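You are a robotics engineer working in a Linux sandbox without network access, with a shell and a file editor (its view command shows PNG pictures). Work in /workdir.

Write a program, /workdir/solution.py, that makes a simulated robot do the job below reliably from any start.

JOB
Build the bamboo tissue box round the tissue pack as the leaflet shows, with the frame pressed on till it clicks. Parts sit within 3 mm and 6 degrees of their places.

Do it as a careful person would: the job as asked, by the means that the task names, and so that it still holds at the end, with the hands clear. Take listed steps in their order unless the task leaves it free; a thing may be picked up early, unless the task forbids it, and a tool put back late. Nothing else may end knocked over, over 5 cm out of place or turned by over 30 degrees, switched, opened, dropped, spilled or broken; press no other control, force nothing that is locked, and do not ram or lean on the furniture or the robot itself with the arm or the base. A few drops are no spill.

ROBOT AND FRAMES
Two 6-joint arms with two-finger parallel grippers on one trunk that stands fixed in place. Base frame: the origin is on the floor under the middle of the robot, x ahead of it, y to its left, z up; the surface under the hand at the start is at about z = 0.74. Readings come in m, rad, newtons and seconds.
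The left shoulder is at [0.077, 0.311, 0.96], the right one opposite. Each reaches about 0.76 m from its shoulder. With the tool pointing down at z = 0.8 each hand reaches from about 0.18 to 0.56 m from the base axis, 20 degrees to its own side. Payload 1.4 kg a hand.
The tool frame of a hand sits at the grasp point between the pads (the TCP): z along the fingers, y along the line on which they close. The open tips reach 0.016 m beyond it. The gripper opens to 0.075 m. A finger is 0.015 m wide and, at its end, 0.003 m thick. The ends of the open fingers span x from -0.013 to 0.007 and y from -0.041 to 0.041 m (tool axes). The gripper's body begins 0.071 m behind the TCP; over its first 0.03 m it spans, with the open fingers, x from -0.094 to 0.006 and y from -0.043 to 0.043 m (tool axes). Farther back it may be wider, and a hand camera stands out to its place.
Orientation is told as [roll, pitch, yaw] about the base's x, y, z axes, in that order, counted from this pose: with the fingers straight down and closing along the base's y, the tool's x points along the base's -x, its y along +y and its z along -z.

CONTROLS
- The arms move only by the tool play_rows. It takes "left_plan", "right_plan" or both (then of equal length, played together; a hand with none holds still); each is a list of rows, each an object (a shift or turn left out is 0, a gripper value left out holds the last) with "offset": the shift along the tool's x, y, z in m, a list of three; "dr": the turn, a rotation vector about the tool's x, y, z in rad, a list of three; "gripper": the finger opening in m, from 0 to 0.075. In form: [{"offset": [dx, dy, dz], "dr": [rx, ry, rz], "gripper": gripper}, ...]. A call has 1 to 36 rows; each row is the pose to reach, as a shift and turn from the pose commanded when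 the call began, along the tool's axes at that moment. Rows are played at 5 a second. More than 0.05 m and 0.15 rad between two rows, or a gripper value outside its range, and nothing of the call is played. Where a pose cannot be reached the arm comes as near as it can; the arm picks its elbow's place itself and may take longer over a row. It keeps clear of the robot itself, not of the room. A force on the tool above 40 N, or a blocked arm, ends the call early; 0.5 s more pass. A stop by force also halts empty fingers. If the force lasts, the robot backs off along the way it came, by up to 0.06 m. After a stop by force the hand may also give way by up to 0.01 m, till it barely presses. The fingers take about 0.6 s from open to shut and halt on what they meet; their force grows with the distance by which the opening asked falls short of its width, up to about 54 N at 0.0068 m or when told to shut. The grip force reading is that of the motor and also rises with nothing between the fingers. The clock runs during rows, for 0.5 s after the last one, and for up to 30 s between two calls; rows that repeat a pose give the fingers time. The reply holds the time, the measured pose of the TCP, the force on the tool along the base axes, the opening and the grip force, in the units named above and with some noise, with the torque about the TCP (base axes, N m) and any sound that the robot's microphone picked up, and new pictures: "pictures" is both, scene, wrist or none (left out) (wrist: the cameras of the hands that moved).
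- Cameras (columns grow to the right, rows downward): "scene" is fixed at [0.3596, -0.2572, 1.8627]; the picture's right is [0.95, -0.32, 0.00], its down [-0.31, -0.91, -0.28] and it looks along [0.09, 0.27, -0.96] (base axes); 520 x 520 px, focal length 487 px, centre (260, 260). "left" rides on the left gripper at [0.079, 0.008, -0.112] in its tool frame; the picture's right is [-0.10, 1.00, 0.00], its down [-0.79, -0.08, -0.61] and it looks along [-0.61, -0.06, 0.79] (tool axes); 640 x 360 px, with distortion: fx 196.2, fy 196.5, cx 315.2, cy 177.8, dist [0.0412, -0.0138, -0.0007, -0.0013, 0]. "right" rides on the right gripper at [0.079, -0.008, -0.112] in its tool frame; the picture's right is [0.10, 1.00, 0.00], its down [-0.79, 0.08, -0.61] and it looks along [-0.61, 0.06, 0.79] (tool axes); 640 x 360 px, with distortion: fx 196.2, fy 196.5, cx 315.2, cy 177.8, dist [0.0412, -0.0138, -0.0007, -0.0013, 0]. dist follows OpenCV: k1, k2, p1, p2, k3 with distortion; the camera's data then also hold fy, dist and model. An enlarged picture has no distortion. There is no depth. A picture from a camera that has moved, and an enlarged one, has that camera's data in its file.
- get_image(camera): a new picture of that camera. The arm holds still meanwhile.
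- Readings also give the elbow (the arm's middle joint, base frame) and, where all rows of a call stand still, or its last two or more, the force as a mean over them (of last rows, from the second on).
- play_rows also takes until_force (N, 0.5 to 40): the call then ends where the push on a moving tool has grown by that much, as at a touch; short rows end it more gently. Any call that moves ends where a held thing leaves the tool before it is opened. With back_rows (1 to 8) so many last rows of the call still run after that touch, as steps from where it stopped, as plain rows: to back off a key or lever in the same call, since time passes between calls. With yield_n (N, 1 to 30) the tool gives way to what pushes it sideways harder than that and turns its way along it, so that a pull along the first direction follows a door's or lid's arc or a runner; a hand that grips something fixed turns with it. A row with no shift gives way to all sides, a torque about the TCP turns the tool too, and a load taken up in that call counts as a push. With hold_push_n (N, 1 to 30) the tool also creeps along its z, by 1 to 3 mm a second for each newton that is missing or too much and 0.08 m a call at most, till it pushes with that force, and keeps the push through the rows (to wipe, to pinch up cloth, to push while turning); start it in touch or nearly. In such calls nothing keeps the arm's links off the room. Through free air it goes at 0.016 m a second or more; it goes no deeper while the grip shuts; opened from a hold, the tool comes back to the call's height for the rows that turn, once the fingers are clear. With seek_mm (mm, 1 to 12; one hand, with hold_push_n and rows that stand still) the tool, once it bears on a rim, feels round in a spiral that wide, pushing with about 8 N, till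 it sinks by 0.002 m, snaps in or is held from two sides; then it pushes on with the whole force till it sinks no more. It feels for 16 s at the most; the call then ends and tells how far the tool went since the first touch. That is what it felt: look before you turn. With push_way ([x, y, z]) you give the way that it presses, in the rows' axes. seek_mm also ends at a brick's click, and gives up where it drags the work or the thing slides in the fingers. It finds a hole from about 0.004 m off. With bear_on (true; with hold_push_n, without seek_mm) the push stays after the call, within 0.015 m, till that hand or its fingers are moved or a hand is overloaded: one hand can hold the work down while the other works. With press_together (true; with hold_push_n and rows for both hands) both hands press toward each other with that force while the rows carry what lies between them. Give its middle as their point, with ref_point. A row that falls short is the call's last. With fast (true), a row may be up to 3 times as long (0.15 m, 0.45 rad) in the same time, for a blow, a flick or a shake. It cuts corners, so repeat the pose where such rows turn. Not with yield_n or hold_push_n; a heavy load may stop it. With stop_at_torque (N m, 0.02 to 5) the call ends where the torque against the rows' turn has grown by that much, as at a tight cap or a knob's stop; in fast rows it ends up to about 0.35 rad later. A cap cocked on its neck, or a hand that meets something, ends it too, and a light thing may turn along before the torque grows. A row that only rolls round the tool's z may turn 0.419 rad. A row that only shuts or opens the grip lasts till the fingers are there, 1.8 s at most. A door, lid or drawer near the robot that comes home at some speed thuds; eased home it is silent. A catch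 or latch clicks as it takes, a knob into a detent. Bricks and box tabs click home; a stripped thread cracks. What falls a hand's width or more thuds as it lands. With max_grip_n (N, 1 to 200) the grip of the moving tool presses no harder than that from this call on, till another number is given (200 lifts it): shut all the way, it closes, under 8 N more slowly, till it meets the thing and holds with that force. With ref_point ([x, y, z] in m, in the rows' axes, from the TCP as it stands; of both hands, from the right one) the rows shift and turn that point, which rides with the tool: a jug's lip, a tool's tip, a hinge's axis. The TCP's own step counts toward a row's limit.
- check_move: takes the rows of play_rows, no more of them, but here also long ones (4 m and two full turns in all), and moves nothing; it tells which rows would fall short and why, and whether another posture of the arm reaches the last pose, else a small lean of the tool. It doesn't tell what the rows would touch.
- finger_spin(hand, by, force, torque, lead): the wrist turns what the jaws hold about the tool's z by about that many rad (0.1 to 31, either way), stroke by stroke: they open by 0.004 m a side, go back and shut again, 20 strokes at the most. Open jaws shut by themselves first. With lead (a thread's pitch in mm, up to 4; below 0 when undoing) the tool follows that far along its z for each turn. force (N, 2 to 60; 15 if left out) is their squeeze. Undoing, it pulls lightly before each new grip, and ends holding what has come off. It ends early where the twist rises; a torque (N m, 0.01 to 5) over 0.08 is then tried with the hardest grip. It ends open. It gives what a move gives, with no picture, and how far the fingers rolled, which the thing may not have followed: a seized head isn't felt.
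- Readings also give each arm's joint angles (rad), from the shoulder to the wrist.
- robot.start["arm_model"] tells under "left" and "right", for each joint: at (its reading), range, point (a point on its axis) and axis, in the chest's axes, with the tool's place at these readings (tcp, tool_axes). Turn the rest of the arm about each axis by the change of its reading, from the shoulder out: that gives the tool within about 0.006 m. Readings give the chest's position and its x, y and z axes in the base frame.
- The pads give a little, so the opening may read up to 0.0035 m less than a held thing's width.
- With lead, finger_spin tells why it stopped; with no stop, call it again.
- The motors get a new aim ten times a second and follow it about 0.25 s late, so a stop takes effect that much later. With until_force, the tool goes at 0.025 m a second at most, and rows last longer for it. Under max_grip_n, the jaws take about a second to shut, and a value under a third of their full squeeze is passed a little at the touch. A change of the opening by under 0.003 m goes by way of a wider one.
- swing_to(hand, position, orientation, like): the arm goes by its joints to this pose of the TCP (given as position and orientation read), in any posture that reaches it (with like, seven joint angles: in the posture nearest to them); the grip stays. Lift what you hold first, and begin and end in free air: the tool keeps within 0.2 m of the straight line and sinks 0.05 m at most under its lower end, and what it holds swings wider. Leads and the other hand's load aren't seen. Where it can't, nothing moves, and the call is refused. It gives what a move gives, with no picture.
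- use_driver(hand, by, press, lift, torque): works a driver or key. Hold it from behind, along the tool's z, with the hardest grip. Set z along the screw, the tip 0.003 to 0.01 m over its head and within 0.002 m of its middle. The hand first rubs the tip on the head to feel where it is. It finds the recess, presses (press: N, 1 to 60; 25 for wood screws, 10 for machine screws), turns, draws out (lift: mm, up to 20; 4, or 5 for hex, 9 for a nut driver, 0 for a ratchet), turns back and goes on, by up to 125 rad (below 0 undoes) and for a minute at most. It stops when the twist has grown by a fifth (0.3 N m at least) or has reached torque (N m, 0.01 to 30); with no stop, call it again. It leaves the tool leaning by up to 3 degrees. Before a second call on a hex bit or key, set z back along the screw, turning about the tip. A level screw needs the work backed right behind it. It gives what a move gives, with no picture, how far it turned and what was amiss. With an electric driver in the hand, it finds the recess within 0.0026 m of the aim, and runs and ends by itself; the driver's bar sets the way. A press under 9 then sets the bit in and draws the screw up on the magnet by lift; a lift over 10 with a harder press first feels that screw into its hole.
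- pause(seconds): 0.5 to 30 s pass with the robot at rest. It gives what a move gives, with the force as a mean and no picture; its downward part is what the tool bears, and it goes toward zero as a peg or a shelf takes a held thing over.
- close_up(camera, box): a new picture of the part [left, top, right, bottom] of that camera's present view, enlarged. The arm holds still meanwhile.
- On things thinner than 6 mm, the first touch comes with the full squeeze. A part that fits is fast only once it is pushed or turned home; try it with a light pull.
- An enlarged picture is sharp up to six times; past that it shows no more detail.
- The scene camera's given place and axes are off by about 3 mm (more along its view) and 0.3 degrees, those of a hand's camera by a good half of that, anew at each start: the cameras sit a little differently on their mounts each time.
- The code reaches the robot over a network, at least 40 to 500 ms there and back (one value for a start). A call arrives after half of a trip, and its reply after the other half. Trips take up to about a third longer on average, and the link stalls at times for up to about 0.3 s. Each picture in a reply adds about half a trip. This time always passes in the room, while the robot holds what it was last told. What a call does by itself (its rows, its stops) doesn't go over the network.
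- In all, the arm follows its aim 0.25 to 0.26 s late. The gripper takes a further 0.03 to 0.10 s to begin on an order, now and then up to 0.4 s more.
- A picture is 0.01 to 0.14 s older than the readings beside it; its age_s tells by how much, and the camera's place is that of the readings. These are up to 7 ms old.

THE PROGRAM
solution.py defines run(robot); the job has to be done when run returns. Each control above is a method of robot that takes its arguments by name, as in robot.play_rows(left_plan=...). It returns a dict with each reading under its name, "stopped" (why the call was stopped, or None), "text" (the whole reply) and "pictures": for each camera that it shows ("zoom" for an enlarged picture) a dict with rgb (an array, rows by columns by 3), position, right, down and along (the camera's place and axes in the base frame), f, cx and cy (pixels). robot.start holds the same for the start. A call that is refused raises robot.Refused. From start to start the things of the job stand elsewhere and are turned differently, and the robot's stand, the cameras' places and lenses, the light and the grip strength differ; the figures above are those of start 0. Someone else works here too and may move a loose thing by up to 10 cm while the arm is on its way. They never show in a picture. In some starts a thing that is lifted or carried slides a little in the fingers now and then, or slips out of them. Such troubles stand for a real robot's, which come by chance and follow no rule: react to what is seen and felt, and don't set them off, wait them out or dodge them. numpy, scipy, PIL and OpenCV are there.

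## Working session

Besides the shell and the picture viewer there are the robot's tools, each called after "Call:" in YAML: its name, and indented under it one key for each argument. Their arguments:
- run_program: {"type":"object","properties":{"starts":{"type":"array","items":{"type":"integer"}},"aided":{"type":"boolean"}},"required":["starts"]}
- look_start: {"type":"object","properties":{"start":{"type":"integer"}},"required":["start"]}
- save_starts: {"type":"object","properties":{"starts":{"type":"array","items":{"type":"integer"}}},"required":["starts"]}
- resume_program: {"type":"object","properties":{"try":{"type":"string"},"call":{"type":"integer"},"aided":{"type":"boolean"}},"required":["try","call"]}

Start 0 reads:
time: 0.0
left_position: [0.2659, 0.4577, 0.9596]
left_orientation: [0.009, -0.002, 0.003]
left_force: [0.7, 0.8, 0.3]
left_wrist_torque: [0.01, -0.01, -0.02]
left_finger_gap: 0.075
left_gripper_force: 0.0
left_joint angles: [-0.56, 0.087, 0.0, 1.815, 1.234, 1.578, -0.557]
left_elbow: [0.0953, 0.3231, 1.2237]
right_position: [0.2564, -0.4675, 0.9598]
right_orientation: [-0.01, 0.001, -0.003]
right_force: [0.4, 0.2, -1.0]
right_wrist_torque: [0.01, -0.02, -0.02]
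right_finger_gap: 0.0751
right_gripper_force: 0.0
right_joint angles: [-0.602, 0.079, 0.0, 1.824, 1.234, 1.581, -0.6]
right_elbow: [0.0939, -0.3222, 1.2244]
chest position: [0.0, -0.0, 0.96]
chest axes: [[1.0, -0.0004, 0.0], [0.0004, 1.0, 0.0], [0.0, 0.0, 1.0]]
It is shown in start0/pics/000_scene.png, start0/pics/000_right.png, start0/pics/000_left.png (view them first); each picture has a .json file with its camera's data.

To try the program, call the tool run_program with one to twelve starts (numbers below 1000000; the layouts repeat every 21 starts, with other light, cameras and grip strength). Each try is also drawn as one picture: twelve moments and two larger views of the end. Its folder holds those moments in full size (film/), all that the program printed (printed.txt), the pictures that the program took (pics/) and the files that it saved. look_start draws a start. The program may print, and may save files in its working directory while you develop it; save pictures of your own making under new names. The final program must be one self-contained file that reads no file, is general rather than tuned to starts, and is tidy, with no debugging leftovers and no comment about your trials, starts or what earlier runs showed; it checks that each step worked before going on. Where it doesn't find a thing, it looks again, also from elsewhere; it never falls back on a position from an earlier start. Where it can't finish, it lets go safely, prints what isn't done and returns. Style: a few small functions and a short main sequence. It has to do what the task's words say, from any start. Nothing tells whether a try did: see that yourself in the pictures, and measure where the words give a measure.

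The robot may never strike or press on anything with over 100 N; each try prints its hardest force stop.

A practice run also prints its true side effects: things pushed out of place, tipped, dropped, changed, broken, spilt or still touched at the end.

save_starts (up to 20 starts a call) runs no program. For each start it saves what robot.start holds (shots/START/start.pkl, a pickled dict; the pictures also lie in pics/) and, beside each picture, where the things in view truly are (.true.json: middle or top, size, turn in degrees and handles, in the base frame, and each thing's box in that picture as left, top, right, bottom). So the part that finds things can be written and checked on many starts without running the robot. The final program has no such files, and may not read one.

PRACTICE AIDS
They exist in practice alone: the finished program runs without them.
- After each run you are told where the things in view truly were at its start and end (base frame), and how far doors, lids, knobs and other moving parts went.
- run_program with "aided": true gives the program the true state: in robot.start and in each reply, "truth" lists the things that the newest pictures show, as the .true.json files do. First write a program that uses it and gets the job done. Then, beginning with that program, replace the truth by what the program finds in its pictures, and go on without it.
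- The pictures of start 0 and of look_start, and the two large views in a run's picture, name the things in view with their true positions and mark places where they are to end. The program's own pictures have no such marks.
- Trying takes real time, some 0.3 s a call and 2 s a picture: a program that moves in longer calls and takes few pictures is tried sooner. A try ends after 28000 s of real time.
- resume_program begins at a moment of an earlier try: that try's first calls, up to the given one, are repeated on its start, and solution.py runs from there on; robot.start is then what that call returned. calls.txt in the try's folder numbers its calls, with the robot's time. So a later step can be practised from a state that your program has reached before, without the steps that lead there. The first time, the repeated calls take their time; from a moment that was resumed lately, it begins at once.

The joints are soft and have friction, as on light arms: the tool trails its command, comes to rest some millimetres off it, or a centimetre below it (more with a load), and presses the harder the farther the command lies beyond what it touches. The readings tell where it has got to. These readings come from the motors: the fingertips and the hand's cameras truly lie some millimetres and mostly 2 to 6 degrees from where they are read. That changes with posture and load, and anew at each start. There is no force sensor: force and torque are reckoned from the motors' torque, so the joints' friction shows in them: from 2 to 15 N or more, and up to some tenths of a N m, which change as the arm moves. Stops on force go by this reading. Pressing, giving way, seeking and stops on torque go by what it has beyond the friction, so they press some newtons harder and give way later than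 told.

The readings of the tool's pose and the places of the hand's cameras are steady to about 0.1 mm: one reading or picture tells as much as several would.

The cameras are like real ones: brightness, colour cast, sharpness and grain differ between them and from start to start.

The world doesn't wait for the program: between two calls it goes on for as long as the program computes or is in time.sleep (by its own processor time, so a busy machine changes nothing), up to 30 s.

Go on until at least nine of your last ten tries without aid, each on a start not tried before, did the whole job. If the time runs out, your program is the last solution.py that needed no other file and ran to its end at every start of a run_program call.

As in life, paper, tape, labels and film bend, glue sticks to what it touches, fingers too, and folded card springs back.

```bash
cd /workdir; ls -laR . | head -50; nproc; free -g; python3 -c "import cv2, scipy, numpy; print(cv2.__version__, scipy.__version__, numpy.__version__)"; for f in start0/pics/*.json; do echo $f; cat $f; echo; done
```

```text
.:
total 16
drwxr-xr-x  4 agent agent 4096 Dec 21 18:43 .
drwxr-xr-x 22 root  root  4096 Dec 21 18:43 ..
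drwxr-xr-x  2 agent agent 4096 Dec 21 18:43 pics
drwxr-xr-x  3 agent agent 4096 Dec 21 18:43 start0

./pics:
total 8
drwxr-xr-x 2 agent agent 4096 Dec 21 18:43 .
drwxr-xr-x 4 agent agent 4096 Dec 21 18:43 ..

./start0:
total 12
drwxr-xr-x 3 agent agent 4096 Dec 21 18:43 .
drwxr-xr-x 4 agent agent 4096 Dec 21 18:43 ..
drwxr-xr-x 2 agent agent 4096 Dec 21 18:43 pics

./start0/pics:
total 968
drwxr-xr-x 2 agent agent   4096 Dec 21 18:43 .
drwxr-xr-x 3 agent agent   4096 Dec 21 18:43 ..
-rw-r--r-- 1 agent agent    277 Jan  1  1970 000_left.json
-rw-r--r-- 1 agent agent 300710 Jan  1  1970 000_left.png
-rw-r--r-- 1 agent agent    280 Jan  1  1970 000_right.json
-rw-r--r-- 1 agent agent 276706 Jan  1  1970 000_right.png
-rw-r--r-- 1 agent agent    197 Jan  1  1970 000_scene.json
-rw-r--r-- 1 agent agent 387359 Jan  1  1970 000_scene.png
2
               total        used        free      shared  buff/cache   available
Mem:               3           0           3           0           0           3
Swap:              0           0           0
4.12.0 1.16.1 2.3.5
start0/pics/000_left.json
{"position": [0.1857, 0.4645, 1.0726], "right": [0.0947, 0.9955, 0.0093], "down": [0.787, -0.0806, 0.6117], "along": [0.6096, -0.0506, -0.791], "f": 196.2, "cx": 315.2, "cy": 177.8, "fy": 196.5, "dist": [0.0412, -0.0138, -0.0007, -0.0013, 0], "model": "radial", "age_s": 0.036}
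start0/pics/000_right.json
{"position": [0.1773, -0.4739, 1.0729], "right": [-0.0946, 0.9954, -0.0097], "down": [0.7884, 0.0808, 0.6099], "along": [0.6079, 0.0501, -0.7925], "f": 196.2, "cx": 315.2, "cy": 177.8, "fy": 196.5, "dist": [0.0412, -0.0138, -0.0007, -0.0013, 0], "model": "radial", "age_s": 0.047}
start0/pics/000_scene.json
{"position": [0.3596, -0.2572, 1.8627], "right": [0.9467, -0.3221, 0.0], "down": [-0.3089, -0.9081, -0.2827], "along": [0.091, 0.2676, -0.9592], "f": 486.9, "cx": 260.0, "cy": 260.0, "age_s": 0.09}
```

View /workdir/start0/pics/000_scene.png

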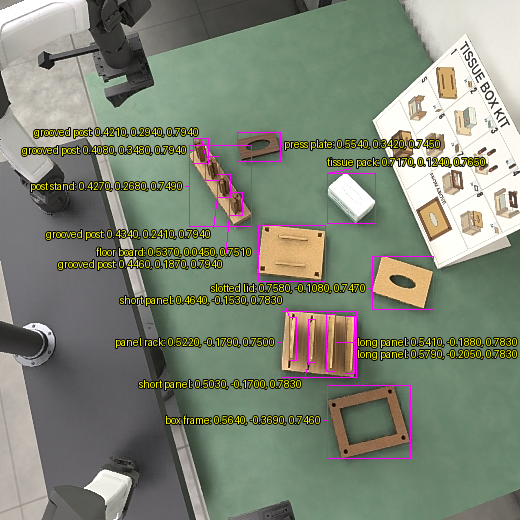

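View /workdir/start0/pics/000_right.png

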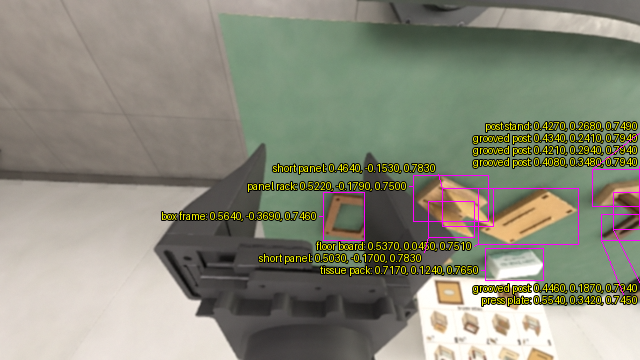

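View /workdir/start0/pics/000_left.png

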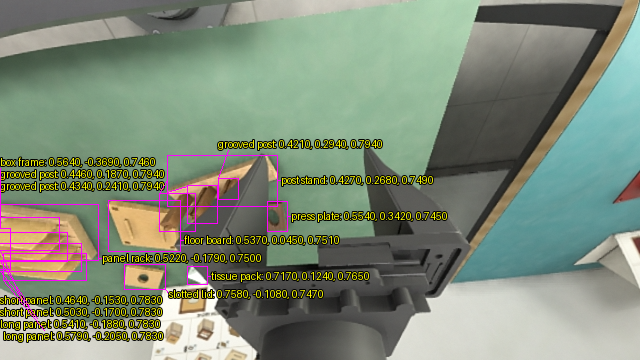

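Call:
save_starts:
  starts: [0,1,2,3,4,5,6,7,8,9,10,11,12,13,14,15,16,17,18,19]

```text
shots/0: start.pkl, pics/000_scene.true.json, pics/000_right.true.json, pics/000_left.true.json
shots/1: start.pkl, pics/000_scene.true.json, pics/000_right.true.json, pics/000_left.true.json
shots/2: start.pkl, pics/000_scene.true.json, pics/000_right.true.json, pics/000_left.true.json
shots/3: start.pkl, pics/000_scene.true.json, pics/000_right.true.json, pics/000_left.true.json
shots/4: start.pkl, pics/000_scene.true.json, pics/000_right.true.json, pics/000_left.true.json
shots/5: start.pkl, pics/000_scene.true.json, pics/000_right.true.json, pics/000_left.true.json
shots/6: start.pkl, pics/000_scene.true.json, pics/000_right.true.json, pics/000_left.true.json
shots/7: start.pkl, pics/000_scene.true.json, pics/000_right.true.json, pics/000_left.true.json
shots/8: start.pkl, pics/000_scene.true.json, pics/000_right.true.json, pics/000_left.true.json
shots/9: start.pkl, pics/000_scene.true.json, pics/000_right.true.json, pics/000_left.true.json
shots/10: start.pkl, pics/000_scene.true.json, pics/000_right.true.json, pics/000_left.true.json
shots/11: start.pkl, pics/000_scene.true.json, pics/000_right.true.json, pics/000_left.true.json
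shots/12: start.pkl, pics/000_scene.true.json, pics/000_right.true.json, pics/000_left.true.json
shots/13: start.pkl, pics/000_scene.true.json, pics/000_right.true.json, pics/000_left.true.json
shots/14: start.pkl, pics/000_scene.true.json, pics/000_right.true.json, pics/000_left.true.json
shots/15: start.pkl, pics/000_scene.true.json, pics/000_right.true.json, pics/000_left.true.json
shots/16: start.pkl, pics/000_scene.true.json, pics/000_right.true.json, pics/000_left.true.json
shots/17: start.pkl, pics/000_scene.true.json, pics/000_right.true.json, pics/000_left.true.json
shots/18: start.pkl, pics/000_scene.true.json, pics/000_right.true.json, pics/000_left.true.json
shots/19: start.pkl, pics/000_scene.true.json, pics/000_right.true.json, pics/000_left.true.json
```

```bash
cd /workdir; cat > solution.py <<'E'
def run(robot):
    print(robot.start.keys())
    for k,v in robot.start.items():
        if k!='pictures': print(k, v)
    print([m for m in dir(robot) if not m.startswith('_')])
    for box in ([360,20,520,280],[400,30,490,120],[370,90,460,180],[430,90,520,180],[400,170,490,260],[440,150,520,240],[250,210,340,300],[180,135,270,225],[275,300,365,390],[325,375,415,465],[360,240,450,330],[305,155,395,245],[220,110,300,190]):
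        r=robot.close_up(camera='scene',box=box)
        print(r['text'])
E
```

```text
(no output)
```

Call:
run_program:
  starts: [0]
  aided: true

```text
start 0: the program ran to its end; ended at 3 s after 13 calls; force stops 0; side effects: none; picture: runs/002_start0/film.png
truly, at the start (base frame, m): floor board middle [0.537, 0.045, 0.751], turned 155.0 degrees; grooved post middle [0.408, 0.348, 0.794], turned -77.0 degrees; grooved post middle [0.421, 0.294, 0.794], turned 13.0 degrees; grooved post middle [0.434, 0.241, 0.794], turned 13.0 degrees; grooved post middle [0.446, 0.187, 0.794], turned 103.0 degrees; short panel middle [0.464, -0.153, 0.783], turned -115.0 degrees; short panel middle [0.503, -0.17, 0.783], turned -115.0 degrees; long panel middle [0.541, -0.188, 0.783], turned -115.0 degrees; long panel middle [0.579, -0.205, 0.783], turned -115.0 degrees; tissue pack middle [0.717, 0.124, 0.765], turned 113.0 degrees; press plate middle [0.554, 0.342, 0.745], turned -4.0 degrees; slotted lid middle [0.758, -0.108, 0.747], turned 142.0 degrees; box frame middle [0.564, -0.369, 0.746], turned 174.0 degrees; post stand middle [0.427, 0.268, 0.749], turned -77.0 degrees; panel rack middle [0.522, -0.179, 0.75], turned -115.0 degrees
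truly, at the end (base frame, m): floor board middle [0.537, 0.045, 0.751], turned 155.0 degrees; grooved post middle [0.408, 0.348, 0.794], turned -77.0 degrees; grooved post middle [0.421, 0.294, 0.794], turned 13.0 degrees; grooved post middle [0.434, 0.241, 0.794], turned 13.0 degrees; grooved post middle [0.446, 0.187, 0.794], turned 103.0 degrees; short panel middle [0.464, -0.153, 0.783], turned -115.0 degrees; short panel middle [0.503, -0.17, 0.783], turned -115.0 degrees; long panel middle [0.541, -0.188, 0.783], turned -115.0 degrees; long panel middle [0.579, -0.205, 0.783], turned -115.0 degrees; tissue pack middle [0.717, 0.124, 0.765], turned 113.0 degrees; press plate middle [0.554, 0.342, 0.745], turned -4.0 degrees; slotted lid middle [0.758, -0.108, 0.747], turned 142.0 degrees; box frame middle [0.564, -0.369, 0.746], turned 174.0 degrees; post stand middle [0.427, 0.268, 0.749], turned -77.0 degrees; panel rack middle [0.522, -0.179, 0.75], turned -115.0 degrees
2, 0.012], 'yaw': 174.0, 'tilt': 0, 'foot_top_z': [0.74, 0.752]}, {'name': 'post stand', 'centre': [0.427, 0.268, 0.749], 'size': [0.22, 0.05, 0.018], 'yaw': -77.0, 'tilt': 0, 'foot_top_z': [0.74, 0.758]}, {'name': 'panel rack', 'centre': [0.522, -0.179, 0.75], 'size': [0.132, 0.16, 0.02], 'yaw': -115.0, 'tilt': 0, 'foot_top_z': [0.74, 0.76]}]
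arm_model {'left': {'at': [-0.56043, 0.08709, 0.0, 1.81532, 1.23412, 1.57708, -0.55693], 'range': [[-2.58309, 3.01942], [-1.53589, 2.05949], [0.0, 0.0], [0.03491, 3.05433], [-1.53589, 1.53589], [0.03491, 3.10669], [-2.05949, 2.05949]], 'point': [[0.06, 0.3, -0.0409], [0.077, 0.3106, 0.0], [0.077, 0.3106, 0.0], [0.0964, 0.3228, 0.263], [0.3092, 0.4563, 0.24], [0.3429, 0.4775, 0.1662], [0.3095, 0.4568, 0.1307]], 'axis': [[0.0, 0.0, -1.0], [-0.5315, 0.847, 0.0], [0.0, 0.0, 0.0], [-0.5315, 0.847, 0.0], [-0.5315, 0.847, 0.0], [0.847, 0.5315, 0.0051], [-0.0009, -0.008, 1.0]], 'slides': [False, False, False, False, False, False, False], 'tcp': [0.2656, 0.4577, -0.0004], 'tool_axes': [[-1.0, -0.0035, -0.001], [-0.0035, 1.0, 0.008], [0.0009, 0.008, -1.0]]}, 'right': {'at': [-0.60266, 0.07906, 0.0, 1.82387, 1.23342, 1.58074, -0.60039], 'range': [[-2.58309, 3.01942], [-1.53589, 2.05949], [0.0, 0.0], [0.03491, 3.05433], [-1.53589, 1.53589], [0.03491, 3.10669], [-2.05949, 2.05949]], 'point': [[0.06, -0.3, -0.0409], [0.0765, -0.3113, 0.0], [0.0765, -0.3113, 0.0], [0.0937, -0.3231, 0.2632], [0.3006, -0.4655, 0.24], [0.3334, -0.4881, 0.1662], [0.3008, -0.4661, 0.1307]], 'axis': [[0.0, 0.0, 1.0], [0.5669, 0.8238, 0.0], [0.0, 0.0, 0.0], [0.5669, 0.8238, 0.0], [0.5669, 0.8238, 0.0], [-0.8238, 0.5668, -0.0052], [-0.0014, -0.0111, -0.9999]], 'slides': [False, False, False, False, False, False, False], 'tcp': [0.2567, -0.4675, -0.0002], 'tool_axes': [[-1.0, 0.0024, 0.0013], [0.0024, 0.9999, -0.0111], [-0.0014, -0.0111, -0.9999]]}}
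['Refused', 'start']
2.00 times; it has an f, cx and cy of its own
5.78 times; it has an f, cx and cy of its own
5.78 times; it has an f, cx and cy of its own
5.78 times; it has an f, cx and cy of its own
5.78 times; it has an f, cx and cy of its own
5.78 times; it has an f, cx and cy of its own
5.78 times; it has an f, cx and cy of its own
5.78 times; it has an f, cx and cy of its own
5.78 times; it has an f, cx and cy of its own
5.78 times; it has an f, cx and cy of its own
5.78 times; it has an f, cx and cy of its own
5.78 times; it has an f, cx and cy of its own
6.50 times; it has an f, cx and cy of its own
```

```bash
cd /workdir; ls -R runs/002_start0 | head -80; cat runs/002_start0/printed.txt | head -30; cat shots/0/pics/000_scene.true.json
```

```text
runs/002_start0:
calls.txt
film
film.png
pics
printed.txt
solution.py

runs/002_start0/film:
00_0s.png
01_0s.png
02_0s.png
03_0s.png
04_0s.png
05_0s.png
06_3s.png
07_3s.png
08_3s.png
09_3s.png
10_3s.png
11_3s.png

runs/002_start0/pics:
000_left.json
000_left.png
000_right.json
000_right.png
000_scene.json
000_scene.png
001_zoom.json
001_zoom.png
002_zoom.json
002_zoom.png
003_zoom.json
003_zoom.png
004_zoom.json
004_zoom.png
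005_zoom.json
005_zoom.png
006_zoom.json
006_zoom.png
007_zoom.json
007_zoom.png
008_zoom.json
008_zoom.png
009_zoom.json
009_zoom.png
010_zoom.json
010_zoom.png
011_zoom.json
011_zoom.png
012_zoom.json
012_zoom.png
013_zoom.json
013_zoom.png
dict_keys(['stopped', 'text', 'time', 'left_position', 'left_orientation', 'left_force', 'left_wrist_torque', 'left_finger_gap', 'left_gripper_force', 'left_joint angles', 'left_elbow', 'right_position', 'right_orientation', 'right_force', 'right_wrist_torque', 'right_finger_gap', 'right_gripper_force', 'right_joint angles', 'right_elbow', 'chest position', 'chest axes', 'truth', 'pictures', 'arm_model'])
stopped None
text time: 0.0
left_position: [0.2659, 0.4577, 0.9596]
left_orientation: [0.009, -0.002, 0.003]
left_force: [0.7, 0.8, 0.3]
left_wrist_torque: [0.01, -0.01, -0.02]
left_finger_gap: 0.075
left_gripper_force: 0.0
left_joint angles: [-0.56, 0.087, 0.0, 1.815, 1.234, 1.578, -0.557]
left_elbow: [0.0953, 0.3231, 1.2237]
right_position: [0.2564, -0.4675, 0.9598]
right_orientation: [-0.01, 0.001, -0.003]
right_force: [0.4, 0.2, -1.0]
right_wrist_torque: [0.01, -0.02, -0.02]
right_finger_gap: 0.0751
right_gripper_force: 0.0
right_joint angles: [-0.602, 0.079, 0.0, 1.824, 1.234, 1.581, -0.6]
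right_elbow: [0.0939, -0.3222, 1.2244]
chest position: [0.0, -0.0, 0.96]
chest axes: [[1.0, -0.0004, 0.0], [0.0004, 1.0, 0.0], [0.0, 0.0, 1.0]]
time 0.0
left_position [0.2659, 0.4577, 0.9596]
left_orientation [0.009, -0.002, 0.003]
left_force [0.7, 0.8, 0.3]
left_wrist_torque [0.01, -0.01, -0.02]
left_finger_gap 0.075
left_gripper_force 0.0
left_joint angles [-0.56, 0.087, 0.0, 1.815, 1.234, 1.578, -0.557]
left_elbow [0.0953, 0.3231, 1.2237]
{"time_s": 0.0, "things": [{"name": "floor board", "centre": [0.537, 0.045, 0.751], "size": [0.15, 0.12, 0.022], "yaw": 155.0, "tilt": 0, "foot_top_z": [0.74, 0.762], "box": [258, 225, 325, 281]}, {"name": "grooved post", "centre": [0.408, 0.348, 0.794], "size": [0.02, 0.02, 0.093], "yaw": -77.0, "tilt": 0, "foot_top_z": [0.748, 0.841], "box": [193, 138, 208, 163]}, {"name": "grooved post", "centre": [0.421, 0.294, 0.794], "size": [0.02, 0.02, 0.093], "yaw": 13.0, "tilt": 0, "foot_top_z": [0.748, 0.841], "box": [205, 156, 219, 180]}, {"name": "grooved post", "centre": [0.434, 0.241, 0.794], "size": [0.02, 0.02, 0.093], "yaw": 13.0, "tilt": 0, "foot_top_z": [0.748, 0.841], "box": [217, 174, 230, 197]}, {"name": "grooved post", "centre": [0.446, 0.187, 0.794], "size": [0.02, 0.02, 0.093], "yaw": 103.0, "tilt": 0, "foot_top_z": [0.748, 0.841], "box": [229, 192, 242, 215]}, {"name": "short panel", "centre": [0.464, -0.153, 0.783], "size": [0.087, 0.004, 0.074], "yaw": -115.0, "tilt": 0, "foot_top_z": [0.746, 0.82], "box": [289, 317, 296, 360]}, {"name": "short panel", "centre": [0.503, -0.17, 0.783], "size": [0.087, 0.004, 0.074], "yaw": -115.0, "tilt": 0, "foot_top_z": [0.746, 0.82], "box": [308, 319, 315, 362]}, {"name": "long panel", "centre": [0.541, -0.188, 0.783], "size": [0.117, 0.004, 0.074], "yaw": -115.0, "tilt": 0, "foot_top_z":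 [0.746, 0.82], "box": [326, 314, 335, 371]}, {"name": "long panel", "centre": [0.579, -0.205, 0.783], "size": [0.117, 0.004, 0.074], "yaw": -115.0, "tilt": 0, "foot_top_z": [0.746, 0.82], "box": [345, 316, 354, 373]}, {"name": "tissue pack", "centre": [0.717, 0.124, 0.765], "size": [0.104, 0.058, 0.05], "yaw": 113.0, "tilt": 0, "foot_top_z": [0.74, 0.79], "box": [327, 173, 375, 223]}, {"name": "press plate", "centre": [0.554, 0.342, 0.745], "size": [0.1, 0.056, 0.01], "yaw": -4.0, "tilt": 0, "foot_top_z": [0.74, 0.75], "box": [237, 132, 280, 161]}, {"name": "slotted lid", "centre": [0.758, -0.108, 0.747], "size": [0.122, 0.092, 0.014], "yaw": 142.0, "tilt": 0, "foot_top_z": [0.74, 0.754], "box": [372, 256, 433, 309]}, {"name": "box frame", "centre": [0.564, -0.369, 0.746], "size": [0.15, 0.12, 0.012], "yaw": 174.0, "tilt": 0, "foot_top_z": [0.74, 0.752], "box": [327, 385, 410, 458]}, {"name": "post stand", "centre": [0.427, 0.268, 0.749], "size": [0.22, 0.05, 0.018], "yaw": -77.0, "tilt": 0, "foot_top_z": [0.74, 0.758], "box": [189, 145, 251, 226]}, {"name": "panel rack", "centre": [0.522, -0.179, 0.75], "size": [0.132, 0.16, 0.02], "yaw": -115.0, "tilt": 0, "foot_top_z": [0.74, 0.76], "box": [281, 311, 356, 377]}]}
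```

View /workdir/runs/002_start0/pics/001_zoom.png

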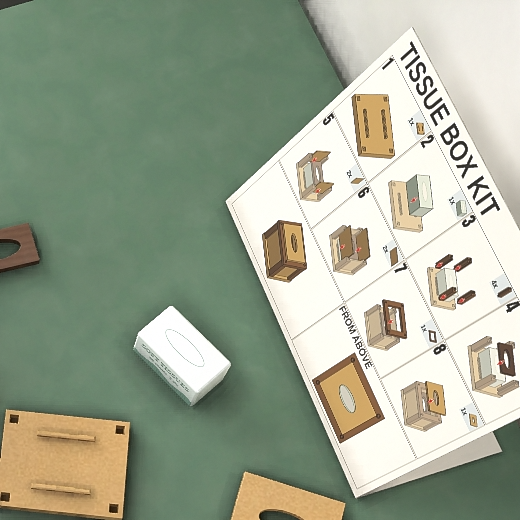

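```bash
cd /workdir; python3 -c "
from PIL import Image
ims=[Image.open(f'runs/002_start0/pics/{i:03d}_zoom.png') for i in range(1,14)]
print([i.size for i in ims])
def mont(l,n,name):
    w,h=l[0].size
    m=Image.new('RGB',(w*n,h*((len(l)+n-1)//n)))
    for k,i in enumerate(l): m.paste(i,((k%n)*w,(k//n)*h))
    m.save(name)
mont(ims[1:6],3,'pics/m1.png'); mont(ims[6:12],3,'pics/m2.png')
"
```

```text
[(520, 520), (520, 520), (520, 520), (520, 520), (520, 520), (520, 520), (520, 520), (520, 520), (520, 520), (520, 520), (520, 520), (520, 520), (520, 520)]
```

View /workdir/pics/m1.png

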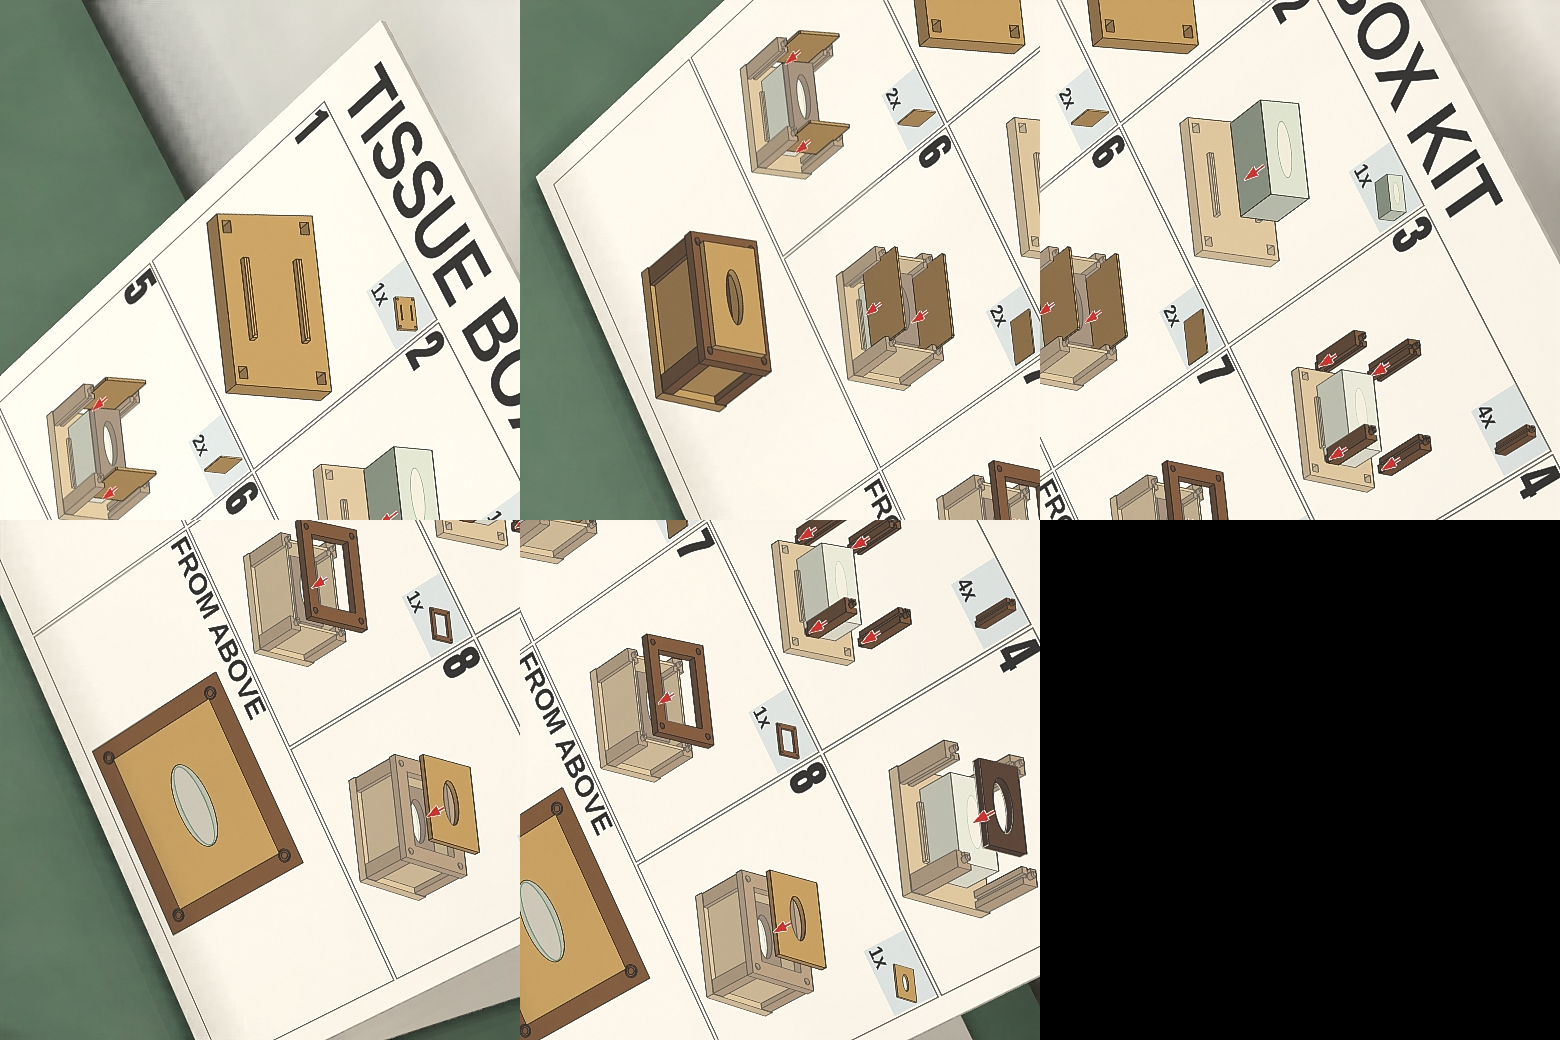

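View /workdir/pics/m2.png

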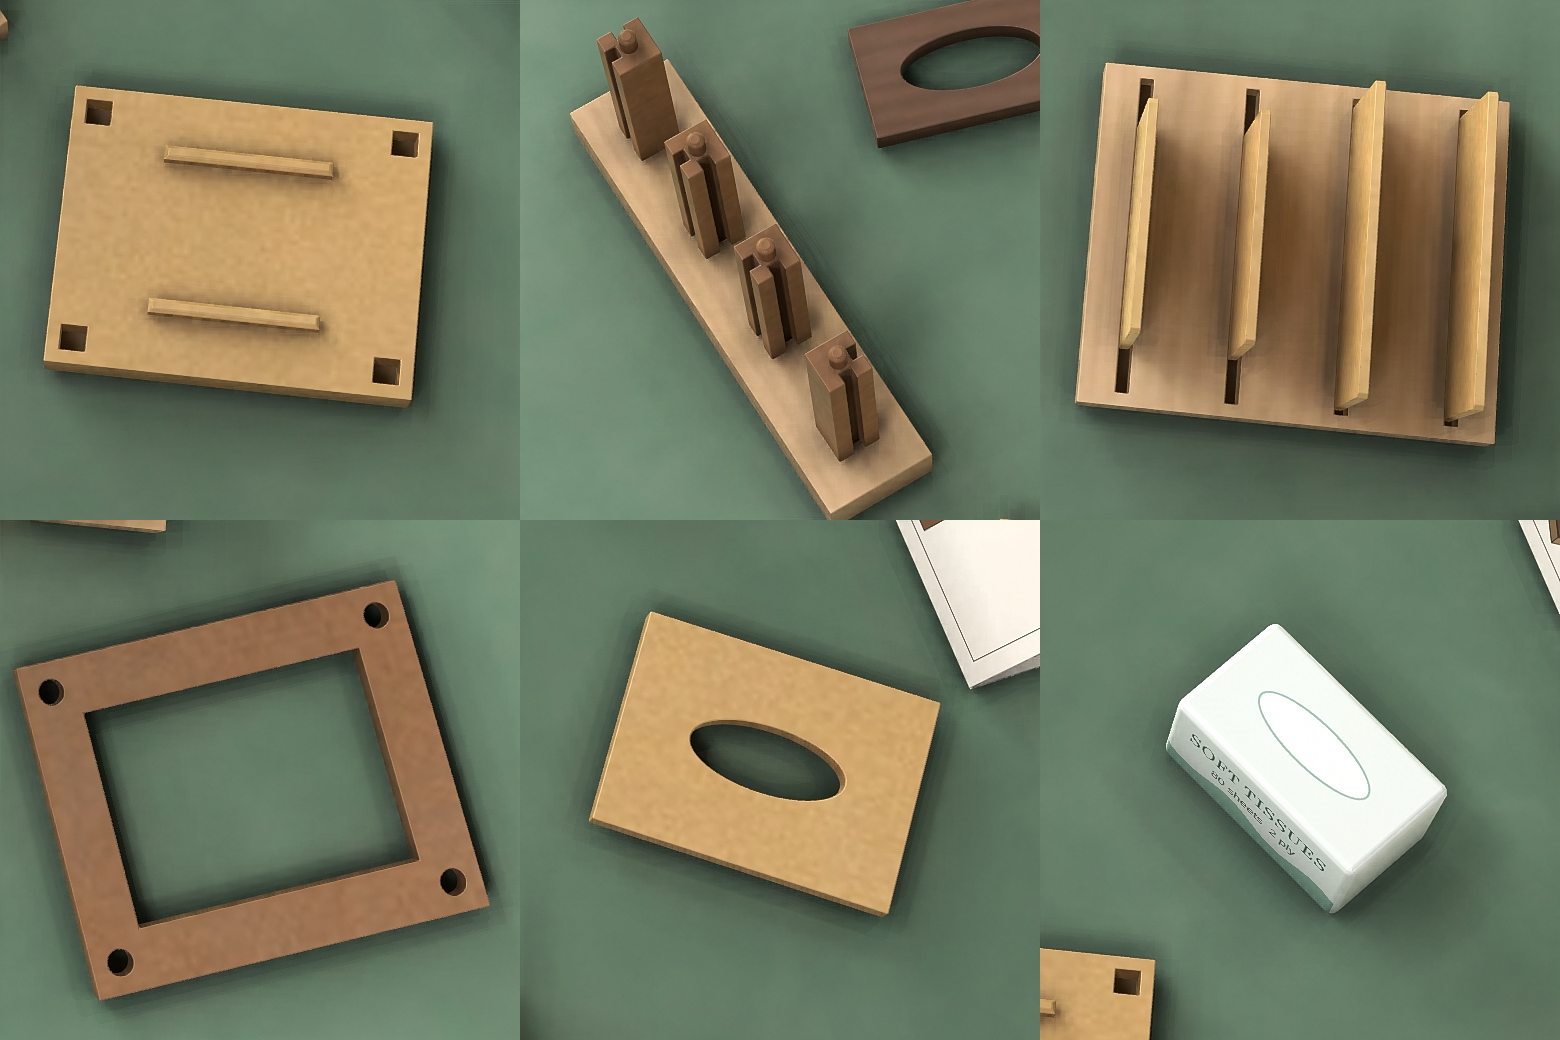

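```bash
cd /workdir; cat > util.py <<'E'
from PIL import Image
import numpy as np
def mont(l,n,name,scale=1):
    l=[Image.fromarray(i) if isinstance(i,np.ndarray) else (Image.open(i) if isinstance(i,str) else i) for i in l]
    w=max(i.size[0] for i in l);h=max(i.size[1] for i in l)
    m=Image.new('RGB',(w*n,h*((len(l)+n-1)//n)))
    for k,i in enumerate(l): m.paste(i,((k%n)*w,(k//n)*h))
    if scale!=1: m=m.resize((int(m.size[0]*scale),int(m.size[1]*scale)),Image.LANCZOS)
    m.save(name)
E
python3 -c "
from util import *
import pickle,json
S=[pickle.load(open(f'shots/{i}/start.pkl','rb')) for i in range(20)]
mont([s['pictures']['scene']['rgb'] for s in S[:12]],4,'pics/m1.png',0.9)
mont([s['pictures']['scene']['rgb'] for s in S[12:]],4,'pics/m2.png',0.9)
for i in range(20):
    t=json.load(open(f'shots/{i}/pics/000_scene.true.json'))['things']
    p=S[i]['pictures']['scene']
    print(i,p['position'],p['along'],p['f'],S[i]['chest position'],S[i]['chest axes'][0],S[i]['left_position'])
    print('   ',' | '.join('%s %.2f %.2f %d'%(x['name'].split()[-1] ,*x['centre'][:2],x['yaw']) for x in t if x['name'] not in('grooved post','short panel','long panel')), t[0]['foot_top_z'],len(t))
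print({(x['name'],tuple(x['size'])) for i in range(20) for x in json.load(open(f'shots/{i}/pics/000_scene.true.json'))['things']})
"
```

```text
0 [ 0.3596 -0.2572  1.8627] [ 0.091   0.2676 -0.9592] 486.9 [0.0, -0.0, 0.96] [1.0, -0.0004, 0.0] [0.2659, 0.4577, 0.9596]
    board 0.54 0.04 155 | pack 0.72 0.12 113 | plate 0.55 0.34 -4 | lid 0.76 -0.11 142 | frame 0.56 -0.37 174 | stand 0.43 0.27 -77 | rack 0.52 -0.18 -115 [0.74, 0.762] 15
1 [ 0.3565 -0.0208  1.898 ] [ 0.1352 -0.0232 -0.9906] 519.0 [-0.0, 0.0, 0.9601] [1.0, -0.0004, 0.0] [0.2848, 0.4241, 0.9814]
    board 0.60 -0.03 111 | pack 0.74 -0.09 89 | plate 0.75 0.35 -169 | lid 0.71 0.23 93 | frame 0.58 -0.41 -85 | rack 0.47 -0.22 -88 | stand 0.46 0.21 -102 [0.74, 0.762] 15
2 [0.4164 0.2177 1.8541] [ 0.084  -0.261  -0.9617] 538.0 [0.0004, 0.0001, 0.9599] [1.0, -0.0004, 0.0] [0.2942, 0.411, 0.959]
    board 0.47 -0.06 163 | pack 0.68 -0.14 47 | plate 0.71 0.25 101 | lid 0.76 0.07 -88 | frame 0.57 -0.44 -40 | rack 0.46 -0.24 -76 | stand 0.55 0.19 -126 [0.74, 0.762] 15
3 [0.332  0.1436 1.9048] [ 0.1409 -0.1228 -0.9824] 415.0 [0.0001, -0.0002, 0.9603] [1.0, 0.0, 0.0] [0.3033, 0.1389, 0.9606]
    board 0.40 0.04 2 | pack 0.61 0.46 98 | plate 0.59 0.32 4 | lid 0.69 0.03 -40 | frame 0.53 -0.43 5 | stand 0.40 0.27 -124 | rack 0.54 -0.20 -98 [0.74, 0.762] 15
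4 [ 2.8970e-01 -1.3000e-03  1.9386e+00] [ 0.1106  0.1291 -0.9854] 532.2 [-0.0, -0.0, 0.96] [1.0, -0.0004, 0.0] [0.2332, 0.4954, 1.0177]
    board 0.43 0.12 -53 | pack 0.39 0.32 -4 | plate 0.71 0.48 139 | lid 0.63 0.07 -107 | frame 0.50 -0.32 -98 | rack 0.61 -0.11 -115 | stand 0.53 0.35 -84 [0.74, 0.762] 15
5 [0.3233 0.2159 1.8284] [ 0.1126 -0.0161 -0.9935] 415.4 [0.0003, 0.0001, 0.9597] [1.0, -0.0004, 0.0] [0.2752, 0.1902, 1.0187]
    board 0.48 0.13 -118 | pack 0.63 0.31 -115 | plate 0.53 0.41 -102 | lid 0.66 0.16 84 | frame 0.55 -0.29 7 | stand 0.39 0.36 -65 [0.74, 0.762] 14
6 [ 0.2303 -0.0292  2.2473] [ 0.1629 -0.0728 -0.984 ] 661.4 [-0.0001, 0.0, 0.9599] [1.0, -0.0004, 0.0] [0.2907, 0.4168, 1.0093]
    board 0.37 -0.03 -152 | pack 0.65 0.10 43 | plate 0.60 0.24 -12 | lid 0.62 -0.04 -22 | frame 0.42 -0.50 -74 | rack 0.47 -0.26 -76 | stand 0.42 0.19 -103 [0.74, 0.762] 15
7 [0.226  0.2349 1.8339] [ 0.2711 -0.2167 -0.9378] 521.6 [-0.0001, -0.0001, 0.96] [1.0, -0.0004, 0.0] [0.2694, 0.4468, 1.0165]
    board 0.40 0.00 -155 | pack 0.60 -0.03 96 | plate 0.72 0.33 -80 | lid 0.76 0.09 -57 | frame 0.75 -0.17 88 | stand 0.47 0.25 -75 | rack 0.52 -0.21 -70 [0.74, 0.762] 15
8 [ 0.3652 -0.3081  1.8727] [ 0.1443  0.2365 -0.9609] 479.3 [-0.0, -0.0001, 0.9599] [1.0, -0.0004, 0.0] [0.2515, 0.4728, 0.9793]
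    board 0.73 0.10 27 | pack 0.58 0.36 -95 | plate 0.37 -0.01 161 | lid 0.75 -0.17 -26 | frame 0.45 -0.39 -109 | stand 0.49 0.22 -97 [0.74, 0.762] 14
9 [0.2673 0.1974 1.9043] [ 0.1532 -0.1526 -0.9763] 459.2 [0.0, 0.0001, 0.9601] [1.0, 0.0, 0.0] [0.2992, 0.1476, 0.9804]
    board 0.52 0.06 -9 | pack 0.70 0.24 -89 | plate 0.67 0.44 174 | lid 0.57 0.25 65 | frame 0.49 -0.35 -141 | stand 0.36 0.29 -108 | rack 0.53 -0.15 -93 [0.74, 0.762] 15
10 [0.2672 0.2283 1.8809] [ 0.2079 -0.0848 -0.9745] 584.6 [0.0, -0.0001, 0.96] [1.0, 0.0, 0.0] [0.3561, 0.1703, 0.9605]
    board 0.36 0.06 -177 | pack 0.60 0.29 -84 | plate 0.64 0.45 46 | lid 0.55 0.07 -105 | frame 0.49 -0.28 83 | stand 0.41 0.25 -65 | rack 0.52 -0.10 -90 [0.74, 0.762] 15
11 [-0.3747  0.7951  2.2897] [ 0.4922 -0.3665 -0.7895] 714.3 [-0.0001, 0.0001, 0.9601] [1.0, -0.0004, 0.0] [0.326, 0.2236, 0.9604]
    board 0.37 0.04 107 | pack 0.53 0.40 -11 | plate 0.69 0.44 125 | lid 0.56 0.19 -13 | frame 0.61 -0.27 -162 | stand 0.39 0.36 -95 | rack 0.56 -0.08 -85 [0.74, 0.762] 15
12 [0.225  0.1538 1.8593] [ 0.2398 -0.0873 -0.9669] 530.5 [0.0, 0.0001, 0.9599] [1.0, -0.0004, 0.0] [0.2651, 0.4575, 0.9587]
    board 0.32 -0.02 163 | pack 0.67 0.33 145 | plate 0.50 0.45 81 | lid 0.62 0.01 -101 | frame 0.61 -0.36 -84 | rack 0.55 -0.20 -88 | stand 0.51 0.23 -75 [0.74, 0.762] 15
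13 [ 0.2684 -0.2001  1.9252] [ 0.1208  0.2192 -0.9682] 493.7 [-0.0001, -0.0002, 0.96] [1.0, -0.0004, 0.0] [0.2799, 0.4328, 0.9582]
    board 0.47 -0.09 14 | pack 0.38 0.37 2 | plate 0.72 0.08 -92 | lid 0.71 0.36 -59 | frame 0.57 -0.42 -15 | rack 0.50 -0.25 -87 | stand 0.50 0.12 -58 [0.74, 0.762] 15
14 [ 0.294  -0.1175  1.8476] [ 0.1394  0.1975 -0.9703] 459.8 [-0.0001, -0.0, 0.9601] [1.0, -0.0004, 0.0] [0.2571, 0.4624, 1.0186]
    board 0.39 -0.03 101 | pack 0.42 0.16 140 | plate 0.55 0.31 88 | lid 0.65 0.38 -88 | frame 0.55 -0.30 20 | rack 0.59 -0.07 -60 | stand 0.47 0.34 -90 [0.74, 0.762] 15
15 [0.3289 0.1504 1.8491] [ 0.1787 -0.2708 -0.9459] 502.0 [0.0001, -0.0, 0.9601] [1.0, -0.0004, 0.0] [0.2986, 0.3977, 0.9793]
    board 0.48 -0.10 -151 | pack 0.68 -0.04 49 | plate 0.28 0.02 -54 | lid 0.75 0.17 -106 | frame 0.43 -0.46 177 | rack 0.46 -0.29 -79 | stand 0.54 0.11 -78 [0.74, 0.762] 15
16 [0.2114 0.1851 2.1899] [ 0.1705 -0.124  -0.9775] 524.0 [-0.0001, -0.0, 0.96] [1.0, -0.0004, 0.0] [0.3735, 0.219, 0.9602]
    board 0.58 0.13 157 | pack 0.41 0.19 -85 | plate 0.71 0.36 24 | lid 0.76 0.05 97 | frame 0.57 -0.29 94 | stand 0.45 0.37 -99 | rack 0.53 -0.08 -91 [0.74, 0.762] 15
17 [ 0.2908 -0.1829  1.9053] [ 0.1165  0.1816 -0.9764] 486.3 [0.0001, 0.0, 0.96] [1.0, -0.0004, 0.0] [0.2737, 0.4469, 0.96]
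    board 0.62 -0.02 118 | pack 0.56 0.18 135 | plate 0.68 0.44 -180 | lid 0.71 0.16 93 | frame 0.48 -0.42 19 | rack 0.51 -0.22 -94 | stand 0.43 0.28 -110 [0.74, 0.762] 15
18 [0.2667 0.2984 1.8371] [ 0.2496 -0.1826 -0.951 ] 528.4 [-0.0, 0.0001, 0.96] [1.0, 0.0, 0.0] [0.239, 0.4909, 1.0155]
    board 0.46 0.10 74 | pack 0.68 0.31 -18 | plate 0.61 0.49 78 | lid 0.66 0.15 69 | frame 0.58 -0.30 143 | rack 0.52 -0.10 -90 | stand 0.50 0.33 -87 [0.74, 0.762] 15
19 [0.2958 0.0293 1.8679] [ 0.0947  0.0839 -0.992 ] 507.3 [-0.0001, 0.0, 0.96] [1.0, -0.0004, 0.0] [0.2429, 0.4831, 0.9931]
    board 0.61 0.12 107 | pack 0.46 0.15 -134 | plate 0.34 0.48 -37 | lid 0.63 0.41 112 | frame 0.44 -0.30 38 | rack 0.53 -0.08 -93 | stand 0.48 0.34 -87 [0.74, 0.762] 15
{('long panel', (0.117, 0.004, 0.074)), ('press plate', (0.1, 0.056, 0.01)), ('post stand', (0.22, 0.05, 0.018)), ('slotted lid', (0.122, 0.092, 0.014)), ('grooved post', (0.02, 0.02, 0.093)), ('box frame', (0.15, 0.12, 0.012)), ('tissue pack', (0.104, 0.058, 0.05)), ('panel rack', (0.132, 0.16, 0.02)), ('floor board', (0.15, 0.12, 0.022)), ('short panel', (0.087, 0.004, 0.074))}
```

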